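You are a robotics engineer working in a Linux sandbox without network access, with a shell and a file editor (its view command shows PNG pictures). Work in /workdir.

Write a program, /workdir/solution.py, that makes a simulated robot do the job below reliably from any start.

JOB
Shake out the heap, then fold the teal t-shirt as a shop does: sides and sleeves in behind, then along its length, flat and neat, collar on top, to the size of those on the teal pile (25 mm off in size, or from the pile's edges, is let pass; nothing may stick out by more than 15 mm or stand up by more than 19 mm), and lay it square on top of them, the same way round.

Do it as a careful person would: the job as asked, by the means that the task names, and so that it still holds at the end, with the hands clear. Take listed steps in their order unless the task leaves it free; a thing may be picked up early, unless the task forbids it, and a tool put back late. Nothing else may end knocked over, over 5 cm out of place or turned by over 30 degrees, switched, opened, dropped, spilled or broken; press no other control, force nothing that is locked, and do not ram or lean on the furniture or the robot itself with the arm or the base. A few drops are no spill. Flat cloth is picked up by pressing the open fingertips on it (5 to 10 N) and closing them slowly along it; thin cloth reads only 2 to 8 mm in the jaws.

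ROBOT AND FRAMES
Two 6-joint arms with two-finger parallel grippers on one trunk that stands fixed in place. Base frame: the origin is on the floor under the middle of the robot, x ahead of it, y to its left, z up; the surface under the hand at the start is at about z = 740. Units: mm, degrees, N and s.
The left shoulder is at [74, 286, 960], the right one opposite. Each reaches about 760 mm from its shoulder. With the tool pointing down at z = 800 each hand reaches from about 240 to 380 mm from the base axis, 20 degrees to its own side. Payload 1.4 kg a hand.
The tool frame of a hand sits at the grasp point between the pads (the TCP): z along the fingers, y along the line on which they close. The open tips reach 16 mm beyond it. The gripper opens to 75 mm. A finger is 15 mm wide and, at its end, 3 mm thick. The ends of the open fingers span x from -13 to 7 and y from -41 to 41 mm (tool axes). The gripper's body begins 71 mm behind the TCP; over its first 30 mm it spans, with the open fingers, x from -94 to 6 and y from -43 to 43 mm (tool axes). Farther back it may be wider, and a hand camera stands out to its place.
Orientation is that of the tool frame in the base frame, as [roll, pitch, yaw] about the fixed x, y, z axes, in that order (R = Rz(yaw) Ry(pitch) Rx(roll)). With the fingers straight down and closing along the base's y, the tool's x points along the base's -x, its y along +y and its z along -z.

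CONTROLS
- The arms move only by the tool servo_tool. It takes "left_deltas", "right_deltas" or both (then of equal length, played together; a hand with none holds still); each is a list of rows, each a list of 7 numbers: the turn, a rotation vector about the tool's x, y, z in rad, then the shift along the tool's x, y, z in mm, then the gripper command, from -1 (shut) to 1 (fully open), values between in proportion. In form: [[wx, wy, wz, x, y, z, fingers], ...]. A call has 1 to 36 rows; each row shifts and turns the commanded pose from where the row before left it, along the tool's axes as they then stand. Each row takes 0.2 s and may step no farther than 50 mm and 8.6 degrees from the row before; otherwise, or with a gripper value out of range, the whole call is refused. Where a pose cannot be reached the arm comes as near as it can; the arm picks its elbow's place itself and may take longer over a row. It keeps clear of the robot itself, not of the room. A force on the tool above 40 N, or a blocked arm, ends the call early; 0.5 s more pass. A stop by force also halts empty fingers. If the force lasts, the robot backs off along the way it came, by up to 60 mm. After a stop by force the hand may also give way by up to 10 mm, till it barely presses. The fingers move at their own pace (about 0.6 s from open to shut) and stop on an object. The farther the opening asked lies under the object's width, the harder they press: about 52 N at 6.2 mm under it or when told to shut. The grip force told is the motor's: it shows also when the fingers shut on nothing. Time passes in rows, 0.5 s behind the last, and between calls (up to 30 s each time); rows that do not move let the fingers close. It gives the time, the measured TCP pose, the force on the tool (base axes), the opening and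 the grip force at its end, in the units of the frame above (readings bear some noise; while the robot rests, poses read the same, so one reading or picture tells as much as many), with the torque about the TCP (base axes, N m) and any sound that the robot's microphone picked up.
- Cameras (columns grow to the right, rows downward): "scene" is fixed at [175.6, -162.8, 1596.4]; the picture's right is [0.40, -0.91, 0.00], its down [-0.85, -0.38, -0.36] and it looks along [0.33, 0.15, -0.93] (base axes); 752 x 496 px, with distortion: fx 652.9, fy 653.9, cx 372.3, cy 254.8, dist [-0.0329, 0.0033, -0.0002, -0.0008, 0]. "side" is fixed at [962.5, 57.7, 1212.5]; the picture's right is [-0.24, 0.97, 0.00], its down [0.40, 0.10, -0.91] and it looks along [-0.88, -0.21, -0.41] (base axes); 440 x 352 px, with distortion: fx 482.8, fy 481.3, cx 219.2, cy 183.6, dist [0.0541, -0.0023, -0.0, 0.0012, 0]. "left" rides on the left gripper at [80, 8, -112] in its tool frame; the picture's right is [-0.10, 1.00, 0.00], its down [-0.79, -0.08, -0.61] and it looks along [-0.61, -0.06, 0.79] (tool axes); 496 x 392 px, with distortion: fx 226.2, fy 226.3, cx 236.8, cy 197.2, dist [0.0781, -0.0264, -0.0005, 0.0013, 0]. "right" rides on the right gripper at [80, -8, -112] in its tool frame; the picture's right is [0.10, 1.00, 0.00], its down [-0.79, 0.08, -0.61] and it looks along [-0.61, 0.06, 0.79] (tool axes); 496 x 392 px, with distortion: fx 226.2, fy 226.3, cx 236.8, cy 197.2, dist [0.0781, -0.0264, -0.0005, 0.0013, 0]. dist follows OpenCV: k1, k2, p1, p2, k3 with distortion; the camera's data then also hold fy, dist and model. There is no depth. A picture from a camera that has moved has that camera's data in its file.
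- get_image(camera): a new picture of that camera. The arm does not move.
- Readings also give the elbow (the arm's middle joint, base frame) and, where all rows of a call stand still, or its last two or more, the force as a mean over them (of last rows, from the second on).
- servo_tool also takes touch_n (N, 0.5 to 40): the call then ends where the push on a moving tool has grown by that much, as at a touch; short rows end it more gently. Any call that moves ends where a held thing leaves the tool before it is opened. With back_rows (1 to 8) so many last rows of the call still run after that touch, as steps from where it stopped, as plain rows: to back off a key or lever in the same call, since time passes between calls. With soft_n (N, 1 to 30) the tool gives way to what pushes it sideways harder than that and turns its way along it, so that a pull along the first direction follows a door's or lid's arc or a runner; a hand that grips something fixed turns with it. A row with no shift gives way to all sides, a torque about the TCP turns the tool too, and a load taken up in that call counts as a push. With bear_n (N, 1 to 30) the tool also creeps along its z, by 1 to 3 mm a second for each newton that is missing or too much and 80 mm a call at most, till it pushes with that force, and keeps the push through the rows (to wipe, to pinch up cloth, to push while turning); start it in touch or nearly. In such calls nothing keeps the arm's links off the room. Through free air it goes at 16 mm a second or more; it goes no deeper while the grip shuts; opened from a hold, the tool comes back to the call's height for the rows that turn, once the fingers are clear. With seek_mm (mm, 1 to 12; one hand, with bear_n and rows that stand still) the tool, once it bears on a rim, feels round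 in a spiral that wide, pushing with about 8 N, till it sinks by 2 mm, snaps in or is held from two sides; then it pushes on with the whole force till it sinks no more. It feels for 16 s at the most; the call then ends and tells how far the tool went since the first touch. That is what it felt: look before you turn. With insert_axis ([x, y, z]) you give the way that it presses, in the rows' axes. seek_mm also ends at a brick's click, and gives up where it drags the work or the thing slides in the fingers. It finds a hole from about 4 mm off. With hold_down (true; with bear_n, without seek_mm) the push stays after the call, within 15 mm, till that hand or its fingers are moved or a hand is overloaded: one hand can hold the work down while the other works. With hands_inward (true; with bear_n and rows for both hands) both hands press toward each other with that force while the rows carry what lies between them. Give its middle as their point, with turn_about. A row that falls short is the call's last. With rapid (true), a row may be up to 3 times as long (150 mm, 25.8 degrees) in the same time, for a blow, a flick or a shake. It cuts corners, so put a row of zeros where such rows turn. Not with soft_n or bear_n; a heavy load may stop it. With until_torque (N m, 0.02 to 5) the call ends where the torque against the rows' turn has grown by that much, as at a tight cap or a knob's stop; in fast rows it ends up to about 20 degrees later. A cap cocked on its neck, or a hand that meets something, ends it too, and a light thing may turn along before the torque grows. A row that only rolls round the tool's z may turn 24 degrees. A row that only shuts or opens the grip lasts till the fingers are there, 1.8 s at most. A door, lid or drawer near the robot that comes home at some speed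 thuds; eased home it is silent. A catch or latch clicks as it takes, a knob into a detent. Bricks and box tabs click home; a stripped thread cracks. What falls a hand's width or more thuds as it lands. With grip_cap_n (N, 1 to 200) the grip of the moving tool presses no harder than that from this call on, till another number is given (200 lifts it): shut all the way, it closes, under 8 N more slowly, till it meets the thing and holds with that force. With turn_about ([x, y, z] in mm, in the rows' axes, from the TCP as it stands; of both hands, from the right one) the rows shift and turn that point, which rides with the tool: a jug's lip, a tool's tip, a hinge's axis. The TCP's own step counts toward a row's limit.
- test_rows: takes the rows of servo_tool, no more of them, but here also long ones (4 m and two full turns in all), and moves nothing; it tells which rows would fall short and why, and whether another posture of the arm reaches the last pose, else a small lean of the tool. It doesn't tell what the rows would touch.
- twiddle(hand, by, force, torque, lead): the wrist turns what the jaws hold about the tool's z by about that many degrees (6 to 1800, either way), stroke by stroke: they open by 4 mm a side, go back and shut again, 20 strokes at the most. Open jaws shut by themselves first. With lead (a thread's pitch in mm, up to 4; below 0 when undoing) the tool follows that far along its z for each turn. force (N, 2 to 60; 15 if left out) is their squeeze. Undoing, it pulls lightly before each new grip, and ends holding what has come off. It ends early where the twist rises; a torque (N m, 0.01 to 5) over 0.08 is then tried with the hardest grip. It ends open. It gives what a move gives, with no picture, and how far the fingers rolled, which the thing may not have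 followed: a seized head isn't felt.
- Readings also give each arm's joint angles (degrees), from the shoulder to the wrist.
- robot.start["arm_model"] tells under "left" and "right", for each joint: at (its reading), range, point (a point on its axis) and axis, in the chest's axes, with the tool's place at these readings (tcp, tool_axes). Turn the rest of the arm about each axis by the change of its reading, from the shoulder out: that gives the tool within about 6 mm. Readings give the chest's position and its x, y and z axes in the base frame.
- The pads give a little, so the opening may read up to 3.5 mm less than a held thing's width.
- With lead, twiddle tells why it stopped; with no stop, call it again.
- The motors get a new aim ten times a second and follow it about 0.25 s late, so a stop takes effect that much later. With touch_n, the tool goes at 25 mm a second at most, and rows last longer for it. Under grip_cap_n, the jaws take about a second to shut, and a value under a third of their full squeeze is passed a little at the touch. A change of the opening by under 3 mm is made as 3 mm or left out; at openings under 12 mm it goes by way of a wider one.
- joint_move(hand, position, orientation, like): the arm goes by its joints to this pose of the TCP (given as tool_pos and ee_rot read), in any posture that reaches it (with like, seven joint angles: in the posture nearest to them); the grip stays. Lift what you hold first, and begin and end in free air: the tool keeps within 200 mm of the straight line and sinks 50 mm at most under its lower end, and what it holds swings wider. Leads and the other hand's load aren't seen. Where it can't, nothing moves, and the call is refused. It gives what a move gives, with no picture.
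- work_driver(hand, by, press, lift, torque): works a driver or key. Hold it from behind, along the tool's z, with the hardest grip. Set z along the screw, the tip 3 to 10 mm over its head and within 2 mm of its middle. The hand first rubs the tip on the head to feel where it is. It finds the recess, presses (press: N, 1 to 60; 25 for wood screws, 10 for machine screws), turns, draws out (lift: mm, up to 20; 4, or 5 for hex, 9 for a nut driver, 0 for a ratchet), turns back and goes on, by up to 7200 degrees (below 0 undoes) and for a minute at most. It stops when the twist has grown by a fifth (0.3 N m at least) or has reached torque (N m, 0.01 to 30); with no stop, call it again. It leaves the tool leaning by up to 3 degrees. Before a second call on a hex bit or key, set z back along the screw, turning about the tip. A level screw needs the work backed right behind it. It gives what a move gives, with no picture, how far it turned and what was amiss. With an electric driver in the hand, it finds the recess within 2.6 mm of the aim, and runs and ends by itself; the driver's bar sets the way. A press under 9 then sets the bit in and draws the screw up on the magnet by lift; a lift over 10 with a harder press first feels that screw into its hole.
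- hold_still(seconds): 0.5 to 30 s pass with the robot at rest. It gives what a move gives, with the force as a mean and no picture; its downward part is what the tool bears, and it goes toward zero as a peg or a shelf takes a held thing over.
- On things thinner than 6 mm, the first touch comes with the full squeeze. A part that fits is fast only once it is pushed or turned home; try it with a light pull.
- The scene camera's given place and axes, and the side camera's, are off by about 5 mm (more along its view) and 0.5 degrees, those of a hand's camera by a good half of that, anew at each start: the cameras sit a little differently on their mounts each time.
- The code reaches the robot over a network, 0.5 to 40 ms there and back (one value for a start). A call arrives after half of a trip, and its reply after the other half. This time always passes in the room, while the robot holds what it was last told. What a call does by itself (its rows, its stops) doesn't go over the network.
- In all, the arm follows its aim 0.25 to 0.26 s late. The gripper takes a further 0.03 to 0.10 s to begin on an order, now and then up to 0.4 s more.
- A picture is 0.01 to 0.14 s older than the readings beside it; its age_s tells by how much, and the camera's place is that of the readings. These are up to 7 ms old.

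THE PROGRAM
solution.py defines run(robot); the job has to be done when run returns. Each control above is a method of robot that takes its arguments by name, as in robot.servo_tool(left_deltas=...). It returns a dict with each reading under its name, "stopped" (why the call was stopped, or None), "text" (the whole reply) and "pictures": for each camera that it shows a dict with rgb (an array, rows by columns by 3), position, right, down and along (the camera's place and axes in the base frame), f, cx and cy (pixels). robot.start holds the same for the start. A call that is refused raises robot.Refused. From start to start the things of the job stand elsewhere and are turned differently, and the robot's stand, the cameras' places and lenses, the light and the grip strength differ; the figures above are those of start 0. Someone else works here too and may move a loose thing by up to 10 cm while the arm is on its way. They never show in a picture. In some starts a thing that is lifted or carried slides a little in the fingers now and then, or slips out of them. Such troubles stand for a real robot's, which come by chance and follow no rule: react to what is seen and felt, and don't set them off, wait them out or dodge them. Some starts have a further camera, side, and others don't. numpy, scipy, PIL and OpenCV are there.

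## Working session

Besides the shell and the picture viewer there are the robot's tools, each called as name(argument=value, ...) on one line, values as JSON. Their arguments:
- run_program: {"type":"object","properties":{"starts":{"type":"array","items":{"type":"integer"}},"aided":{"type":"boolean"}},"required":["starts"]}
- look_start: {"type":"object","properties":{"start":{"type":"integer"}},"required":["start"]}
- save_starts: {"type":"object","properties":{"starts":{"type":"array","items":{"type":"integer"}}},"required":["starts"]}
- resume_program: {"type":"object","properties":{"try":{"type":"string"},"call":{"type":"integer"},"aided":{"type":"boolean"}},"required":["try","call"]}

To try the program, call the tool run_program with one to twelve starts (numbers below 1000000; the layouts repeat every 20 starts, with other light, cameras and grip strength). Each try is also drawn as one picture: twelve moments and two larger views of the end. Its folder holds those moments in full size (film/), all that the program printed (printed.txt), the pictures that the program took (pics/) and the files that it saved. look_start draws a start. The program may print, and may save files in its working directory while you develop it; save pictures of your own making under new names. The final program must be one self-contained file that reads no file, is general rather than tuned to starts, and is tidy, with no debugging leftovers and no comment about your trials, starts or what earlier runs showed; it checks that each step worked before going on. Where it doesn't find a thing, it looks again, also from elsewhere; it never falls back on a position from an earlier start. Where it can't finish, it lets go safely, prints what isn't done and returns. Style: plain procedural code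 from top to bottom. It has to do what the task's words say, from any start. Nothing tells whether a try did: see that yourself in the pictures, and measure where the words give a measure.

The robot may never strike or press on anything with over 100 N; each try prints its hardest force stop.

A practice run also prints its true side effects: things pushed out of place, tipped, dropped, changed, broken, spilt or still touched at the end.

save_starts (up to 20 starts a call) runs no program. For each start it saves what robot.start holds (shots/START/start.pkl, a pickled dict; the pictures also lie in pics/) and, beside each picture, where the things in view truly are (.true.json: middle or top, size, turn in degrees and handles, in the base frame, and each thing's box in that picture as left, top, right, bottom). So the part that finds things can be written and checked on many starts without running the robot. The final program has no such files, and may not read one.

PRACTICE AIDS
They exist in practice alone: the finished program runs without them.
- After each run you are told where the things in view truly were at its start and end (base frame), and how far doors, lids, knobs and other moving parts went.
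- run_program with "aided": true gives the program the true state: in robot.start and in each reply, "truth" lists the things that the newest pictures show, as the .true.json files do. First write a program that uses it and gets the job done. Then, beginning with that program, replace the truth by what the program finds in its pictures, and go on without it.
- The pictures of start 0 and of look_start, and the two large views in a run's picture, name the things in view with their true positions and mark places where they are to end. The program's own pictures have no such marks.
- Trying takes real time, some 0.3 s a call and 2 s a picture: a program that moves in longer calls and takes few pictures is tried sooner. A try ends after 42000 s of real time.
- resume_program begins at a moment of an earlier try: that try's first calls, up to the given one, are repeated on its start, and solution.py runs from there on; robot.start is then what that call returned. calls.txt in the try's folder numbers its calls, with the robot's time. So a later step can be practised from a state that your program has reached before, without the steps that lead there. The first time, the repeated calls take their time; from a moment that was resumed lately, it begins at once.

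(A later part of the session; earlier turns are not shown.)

```bash
cd /workdir; sed -n 270,530p w/parts/d_shirt.py; cat w/mk.py
```

```text
    return points[points @ way > (points @ way).max() - 4].mean(0)


def find_flat_shirt():
    """Maps the spread shirt; gives its pose as the hem and as the near shoulder show it, and whether it lies face up."""
    pictures = look()
    field, shirt = cloth_on_table(pictures)
    (hem, hem_share), (top, top_share) = (search(field, outline, range(-21, 22, 3)) for outline in (HEM_PIECE, SHOULDER_PIECE))
    print("inspect", hem, hem_share, top, top_share)
    if min(hem_share, top_share) < 0.55 or np.linalg.norm(placed((0, NECK), top) - placed((0, NECK), hem)) > 90:
        raise Trouble("the shirt does not lie flat")
    return field, shirt, hem, top, shows_print(pictures, top)


def hem_corner(shirt, hem):
    return outermost(shirt, hem, (-1, 1), (-300, -150), (0, 50))


def fold_first_side():
    """Sees to it that the shirt lies on its face, with the far side folded in; gives what is seen of it."""
    field, shirt, hem, top, face_up = find_flat_shirt()
    if face_up:
        edge = outermost(shirt, hem, (0, 1), (-FOLD - 40, -100), (-FOLD - 25, 50))[1]
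        pinch({"left": placed((-FOLD - 4, edge - 22), hem), "right": placed((-FOLD - 12, SHOULDER + 20), top)},
              {hand: top[2] - 90 * SIDE[hand] for hand in HANDS}, 0.35, 2, 25, BOTH_LAYERS)
        spread_out((-65, -65))
        field, shirt, hem, top, face_up = find_flat_shirt()
    if face_up:
        raise Trouble("the shirt does not lie on its face")
    return field, shirt, hem, top


def fold_second_side(field, shirt, hem, top):
    """Turns the near side and its sleeve over like a page, about a line parallel to the first fold."""
    body = np.array([*hem[:2], bearing(hem[:2] - placed((0, NECK), top)) - 90])
    far = [(FOLD + 10 + edge_at(field, body, (FOLD + 10, y - 60), (FOLD + 10, y + 60)), y) for y in (-100, -500)]
    cuff = placed(outermost(shirt, body, (-1, 0), (-450, -560), (0, -400)), body)
    print("fold", far, "slack", placed(CUFF, body) - cuff, body)
    if np.linalg.norm(placed(CUFF, body) - cuff) > 48:
        raise Trouble("the first side is not folded in neatly")
    far = placed(far, body)
    strip = moved(np.array([*far[0], bearing(far[0] - far[1]) - 90]), (-FOLD - 9, 100))   # the fold's height hides 9 mm
    pinch({"left": placed(hem_corner(shirt, hem) + (-2, -14), hem), "right": cuff + (10, -20)},
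          {"left": hem[2] - 90, "right": top[2] + 100}, 0.1)
    drawn = strip - (0, 0, np.degrees(max(0, placed((0, -500), strip)[0] - 660) / 500))
    print("strip", strip, drawn)
    arcs = {}
    for hand in HANDS:
        radius, y = local(tip_of(hand, read=True)[:2], strip) + (FOLD, 4 * SIDE[hand])
        arcs[hand] = [at_height(placed((radius * unit(angle)[0] - FOLD, y), drawn),
                                TABLE_Z + 8 + angle / 15 - 0.88 * radius * unit(angle)[1]) for angle in range(0, 181, 30)]
    carry({hand: arc[:1] for hand, arc in arcs.items()}, pace=20)
    carry({hand: arc[1:] for hand, arc in arcs.items()}, {"left": strip[2] - 90, "right": strip[2] + 55}, 35)
    holding.clear()
    shift(dict.fromkeys(HANDS, (0, 0, 0)), grip=0.1)
    carry({"left": [tip_of("left") + (45, 0, z) for z in (0, 180)], "right": [tip_of("right") + (25, 0, z) for z in (12, 180)]},
          pace=25, firmness=0.3)
    retire(HANDS)


def side_edges(field, pose, y):
    """Where the two side folds are, around y in the frame of pose."""
    return (-FOLD - edge_at(field, pose, (-FOLD, y + 30), (-FOLD, y - 30)),
            FOLD + edge_at(field, pose, (FOLD, y - 30), (FOLD, y + 30)))


def boxed(shirt, turns):
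    """The pose of the smallest rectangle round the cloth, in the middle of its end towards +y."""
    turn = min(turns, key=lambda turn: np.ptp(turned(MAP_XY[shirt], -turn), axis=0).prod())
    x, y = turned(MAP_XY[shirt], -turn).T
    return np.array([*turned(((x.min() + x.max()) / 2, y.max()), turn), turn])


def near_edge(y):
    """Where the table begins, at this distance to the side."""
    return next(x for x in range(100, 600) if on_table((x, y), 0))


def swing_round():
    """Swings the collar end towards the robot, as far as the table goes, so that both hands reach the shoulders."""
    field, shirt = cloth_on_table(look(), TABLE_Z + 5)
    poses = [centred(field, boxed(shirt, range(-20, 21)), (-100, -500))]
    widths = [np.ptp(side_edges(field, poses[0], y)) for y in (-60, -300, -550)]
    print("widths", widths)
    while len(poses) < 20:
        pose = pivoted(poses[-1], (0, -160), poses[-1][2] - 4)
        corner = placed((-FOLD, SHOULDER), pose)
        if corner[0] < 238 or not on_table(corner, 0):
            break
        poses.append(pose)
    print("swing", poses[-1])
    slide("right", (-105, -500), poses, 30, -0.2)


def centred(field, pose, stations):
    """A pose set midway between the side folds, as they lie at two places along the shirt."""
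    low, high = (placed((np.mean(side_edges(field, pose, y)), y), pose) for y in stations)
    return moved(np.array([*high, wrap(bearing(low - high) - 90)]), (0, -stations[1]))


def find_end(field, outline, turns, stations):
    """The shirt's pose as one end of it shows it, once its sides are folded in."""
    pose, share = search(field, outline, turns, 8)
    print("end", pose, share)
    if share < 0.55:
        raise Trouble("the sides are not folded in neatly")
    return centred(field, pose, stations)


def fold_length():
    """Rolls the chest over onto the hem's half, so low that the sleeves cannot drop out.

    The arms are too short for one stroke: between strokes they press down and draw the whole shirt nearer."""
    def tip(hand, pose, y, z):
        return at_height(placed((-SIDE[hand] * (lane + 10 * (z < 0)), y), pose), TABLE_Z + z)   # pressing hands close in

    def headings(pose):
        return {hand: pose[2] + 90 - 90 * SIDE[hand] for hand in HANDS}

    def go(*steps):
        carry({hand: [tip(hand, *step) for step in steps] for hand in HANDS}, headings(steps[-1][0]), 28, lean=27)
        devrun.snap(("side", "scene"))

    def middle():
        return np.mean([tip_of(hand, read=True)[:2] for hand in HANDS], axis=0)

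    def farthest(pose):
        for y in np.arange(-25, SHOULDER + 200, -10):
            if all(awkwardness(hand, tip(hand, pose, y, -4), headings(pose)[hand], lean=27) < 9 for hand in HANDS):
                break
        return y

    def draw(poses, y):
        go((poses[0], y, 0))
        held = local(middle(), poses[0])
        go(*[(pose, y, -4) for pose in poses[1:]])
        ease_off(HANDS)
        return moved(np.array([*middle(), poses[-1][2]]), -held)

    field, _ = cloth_on_table(look(), TABLE_Z + 5)
    chest = find_end(field, CHEST_END, range(-78, -23, 3), (-450, -590))
    hem = find_end(field, HEM_END, range(-66, -11, 3), (-50, -230))
    lane = np.ptp(side_edges(field, chest, -590)) / 2 - 14
    ends = {hand: SHOULDER - edge_at(field, chest, (-SIDE[hand] * (lane - 6) - 8, SHOULDER), (-SIDE[hand] * (lane - 6) + 8, SHOULDER))
            for hand in HANDS}
    print("lane", lane, ends, chest, hem, np.ptp(side_edges(field, hem, -50)))
    pinch({hand: tip(hand, chest, ends[hand] + 2, 0)[:2] for hand in HANDS}, headings(chest), 0.2, 3, 27)
    y = farthest(hem)
    go((chest, SHOULDER + 25, 30), (chest, SHOULDER + 65, 52), (chest, SHOULDER + 130, 52), (hem, y, 54))
    pivot = (0, -110)
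    drawn = moved(hem, (0, (placed(pivot, hem)[0] - pivot[1] + (SHOULDER + y) / 2 - 215) / unit(hem[2])[1]))
    hem = draw([hem] + [pivoted(drawn, pivot, turn) for turn in np.linspace(hem[2], -94, 7)], y)
    picture = take_picture("scene")
    devrun.keep([picture])
    print("stroke", y, drawn, hem)
    seen, share = search(in_picture(picture, "cloth", MAP_XY, TABLE_Z + 8), HEM_END, range(-111, -50, 3), 10)
    print("hem", seen, share, bearing(seen[:2] - middle()) - 90)
    hem = seen if share > 0.4 else hem
    hem[2] = bearing(hem[:2] - middle()) - 90
    y = farthest(hem)
    go((hem, local(middle(), hem)[1] + 10, 48), (hem, y, 56))
    hem = draw([hem, moved(hem, (0, y - PAST_HEM - 25))], y)
    print("stroke", y, hem)
    go((hem, y - 10, 70), (hem, PAST_HEM - 24, 120), (hem, PAST_HEM - 8, 70), (hem, PAST_HEM, 25))
    let_go(HANDS)
    retire(HANDS)


def find_packet(pictures):
    """The folded shirt's pose, in the middle of its crease and with x towards the collar; its size; the crease's skew."""
    field, shirt = cloth_on_table(pictures, TABLE_Z + 10)
    points = MAP_XY[shirt]
    pose = centred(field, boxed(shirt, range(50, 131)), (-60, -280))
    left, right = (edge_at(field, pose, (x + 35, 0), (x - 35, 0)) for x in (75, -75))
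    crease = (left + right) / 2
    size = crease - local(points, pose)[:, 1].min(), np.ptp(side_edges(field, pose, crease - 40))
    print("packet", moved(pose, (0, crease)) - (0, 0, 90), size, np.ptp(local(points, pose), axis=0), bearing((150, left - right)))
    return moved(pose, (0, crease)) - (0, 0, 90), size, bearing((150, left - right))


def scoop(packet, width):
    """Slips a finger of each hand under the folded shirt, from the sides and near the crease, and grips it there.

    Gives where each hand holds it, in its own frame, and at what height that hand felt the table."""
    spots = {hand: placed((35, SIDE[hand] * (width / 2 + 12)), packet) for hand in HANDS}
    hover(spots, {hand: packet[2] - 60 * SIDE[hand] for hand in HANDS}, 0.2, 0.5, 63, 90, 40)
    shift(dict.fromkeys(HANDS, (0, 0, -37)), rows=3)
    grips = {hand: np.array([35, SIDE[hand] * width / 2, TABLE_Z - 16 + (measured(hand) - aim[hand][0])[2]]) for hand in HANDS}
    steer(grips, packet, [(0, 12, 17), (2, -16, 17)], pace=10)
    for hand in HANDS:   # a finger that has jammed on the table is raised a little
        grips[hand][2] += 5 * (np.linalg.norm(measured(hand) - aim[hand][0]) > 20)
    steer(grips, packet, [(2, -16, 17), (5, -44, 17)], pace=10)
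    shift(dict.fromkeys(HANDS, (0, 0, 0)), grip=-1)
    holding.update(HANDS)
    for hand in HANDS:
        grips[hand][:2] = local(tip_of(hand, read=True)[:2], packet) + (-6, 14 * SIDE[hand])
    print("grips", grips)
    return grips


def steer(grips, pose, steps, pace=25, heading=60, lean=63):
    """Moves the hands to their grips on a folded shirt at this pose, and by steps ahead, outward and up from there."""
    paths = {hand: [grips[hand] + np.multiply(step, (1, SIDE[hand], 1)) for step in steps] for hand in HANDS}
    carry({hand: [at_height(placed(point[:2], pose), point[2]) for point in path] for hand, path in paths.items()},
          {hand: pose[2] - heading * SIDE[hand] for hand in HANDS}, pace, 0.5, lean=lean)
    devrun.snap(("side", "scene"))


def release(grips, pose, height, heading=60, lean=63):
    """Opens the hands and draws the lower fingers out from under the folded shirt."""
    holding.clear()
    shift(dict.fromkeys(HANDS, (0, 0, 0)), grip=-0.2)
    steer(grips, pose, [(-8, 55, height + 8), (-8, 70, height + 60)], 20, heading, lean)
    steer(grips, np.array([380, pose[1], 0]), [(0, 90, 280)], 60, heading, 30)
    retire(HANDS)


def push_away():
    """Slides the folded shirt to the back of the table, so that the board fits in before it."""
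    packet, (_, width), world["skew"] = find_packet(look())
    if abs(packet[1]) > 15 or abs(packet[2]) > 4:
        centre = placed((175, 0), packet)
        lever = np.clip(125 ** 2 * np.radians(packet[2]) * centre[1] / (centre[1] ** 2 + 100), -100, 100)
        slide("left", (175 + lever, 0), np.linspace(packet, (max(centre[0] - 175, 280), 0, 0), 3), 0, 1)
        packet, (_, width), _ = find_packet(look())
    grips = scoop(packet, width)
    goal = np.array([min(625, near_edge(0) + TABLE_SIZE[0] - 360), 0, 0])
    steer(grips, packet, [(0, 0, 6)], 12)
    steer(grips, goal, [(0, 0, 6)])
    release(grips, goal, 0)


def bring_board():
    pictures = look()
    find_board(pictures)
    goal = moved(find_packet(pictures)[0] * (1, 1, 0), (-BOARD_SIZE[0] / 2 - 20, -4))
    move_board(goal)


def stack():
    """Draws the folded shirt up onto the pile, crease first."""
    pictures = look()
    find_board(pictures)
    packet, (_, width), skew = find_packet(pictures)
    packet[2] += skew - world["skew"]   # any bend that the push has left comes out when it is drawn
    end = moved(world["board"], (-PILE_SIZE[0] / 2 - 6, 4)) + (0, 0, 1)
    grips = scoop(packet, width)
    steer(grips, packet, [(0, 0, 40), (-10, 2, 85)], 20)
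    steer(grips, end, [(330, 2, 85), (170, 2, 75)])
    steer(grips, end, [(0, 2, 75), (0, 2, 62)], 25, 70, 30)
    release(grips, end, 56, 70, 30)


def put_board_back():
    move_board(world["home"])
"""mk.py try call 'code' | - : driver that resumes (and runs the whole job when begun at a start)"""
import sys,glob,textwrap
t,n,code=sys.argv[1:4]
if code=='-': code=sys.stdin.read()
st=max((f for f in glob.glob(f'/workdir/runs/{t}/st/*.pkl') if int(f.split('/')[-1][:-4])<=int(n)),key=lambda f:int(f.split('/')[-1][:-4]))
open('/workdir/solution.py','w').write(f'''import sys; sys.path.insert(0,'/workdir/w')
import devrun; from devrun import mark, snap
from d_shirt import *
import d_shirt as d, traceback
def fold_sides(): fold_second_side(*fold_first_side())
def scan1(): devrun.scan((430,10))
def scan2(): devrun.scan(world['board'][:2]+(30,0),base=787); snap(('scene',)); devrun.judge()
ALL=[make_room, take_heap, take_shoulders, take_one_side, fold_sides, swing_round, fold_length, scan1, push_away, bring_board, stack, scan2, put_board_back]
so=d.shake_out; count=[]
def limited(m):
    count.append(1); assert len(count)<3, 'dev limit'
    return so(m)
d.shake_out=limited
def steps(*fs):
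    for f in fs: f(); mark(f.__name__)
def rest(f): steps(*ALL[ALL.index(f):])
def run(r):
    try:
        if r.start['time_s']<0.5:
            devrun.begin(r); find_bearings(); world['home']=world['board']; world['bed']=choose_bed(); print(world['bed']); mark('cal')
            return steps(*ALL)
        R=devrun.begin(r,'{st}'); R.n={n}
{textwrap.indent(code,' '*8)}
    except Exception: traceback.print_exc(file=sys.stdout)
''')
```

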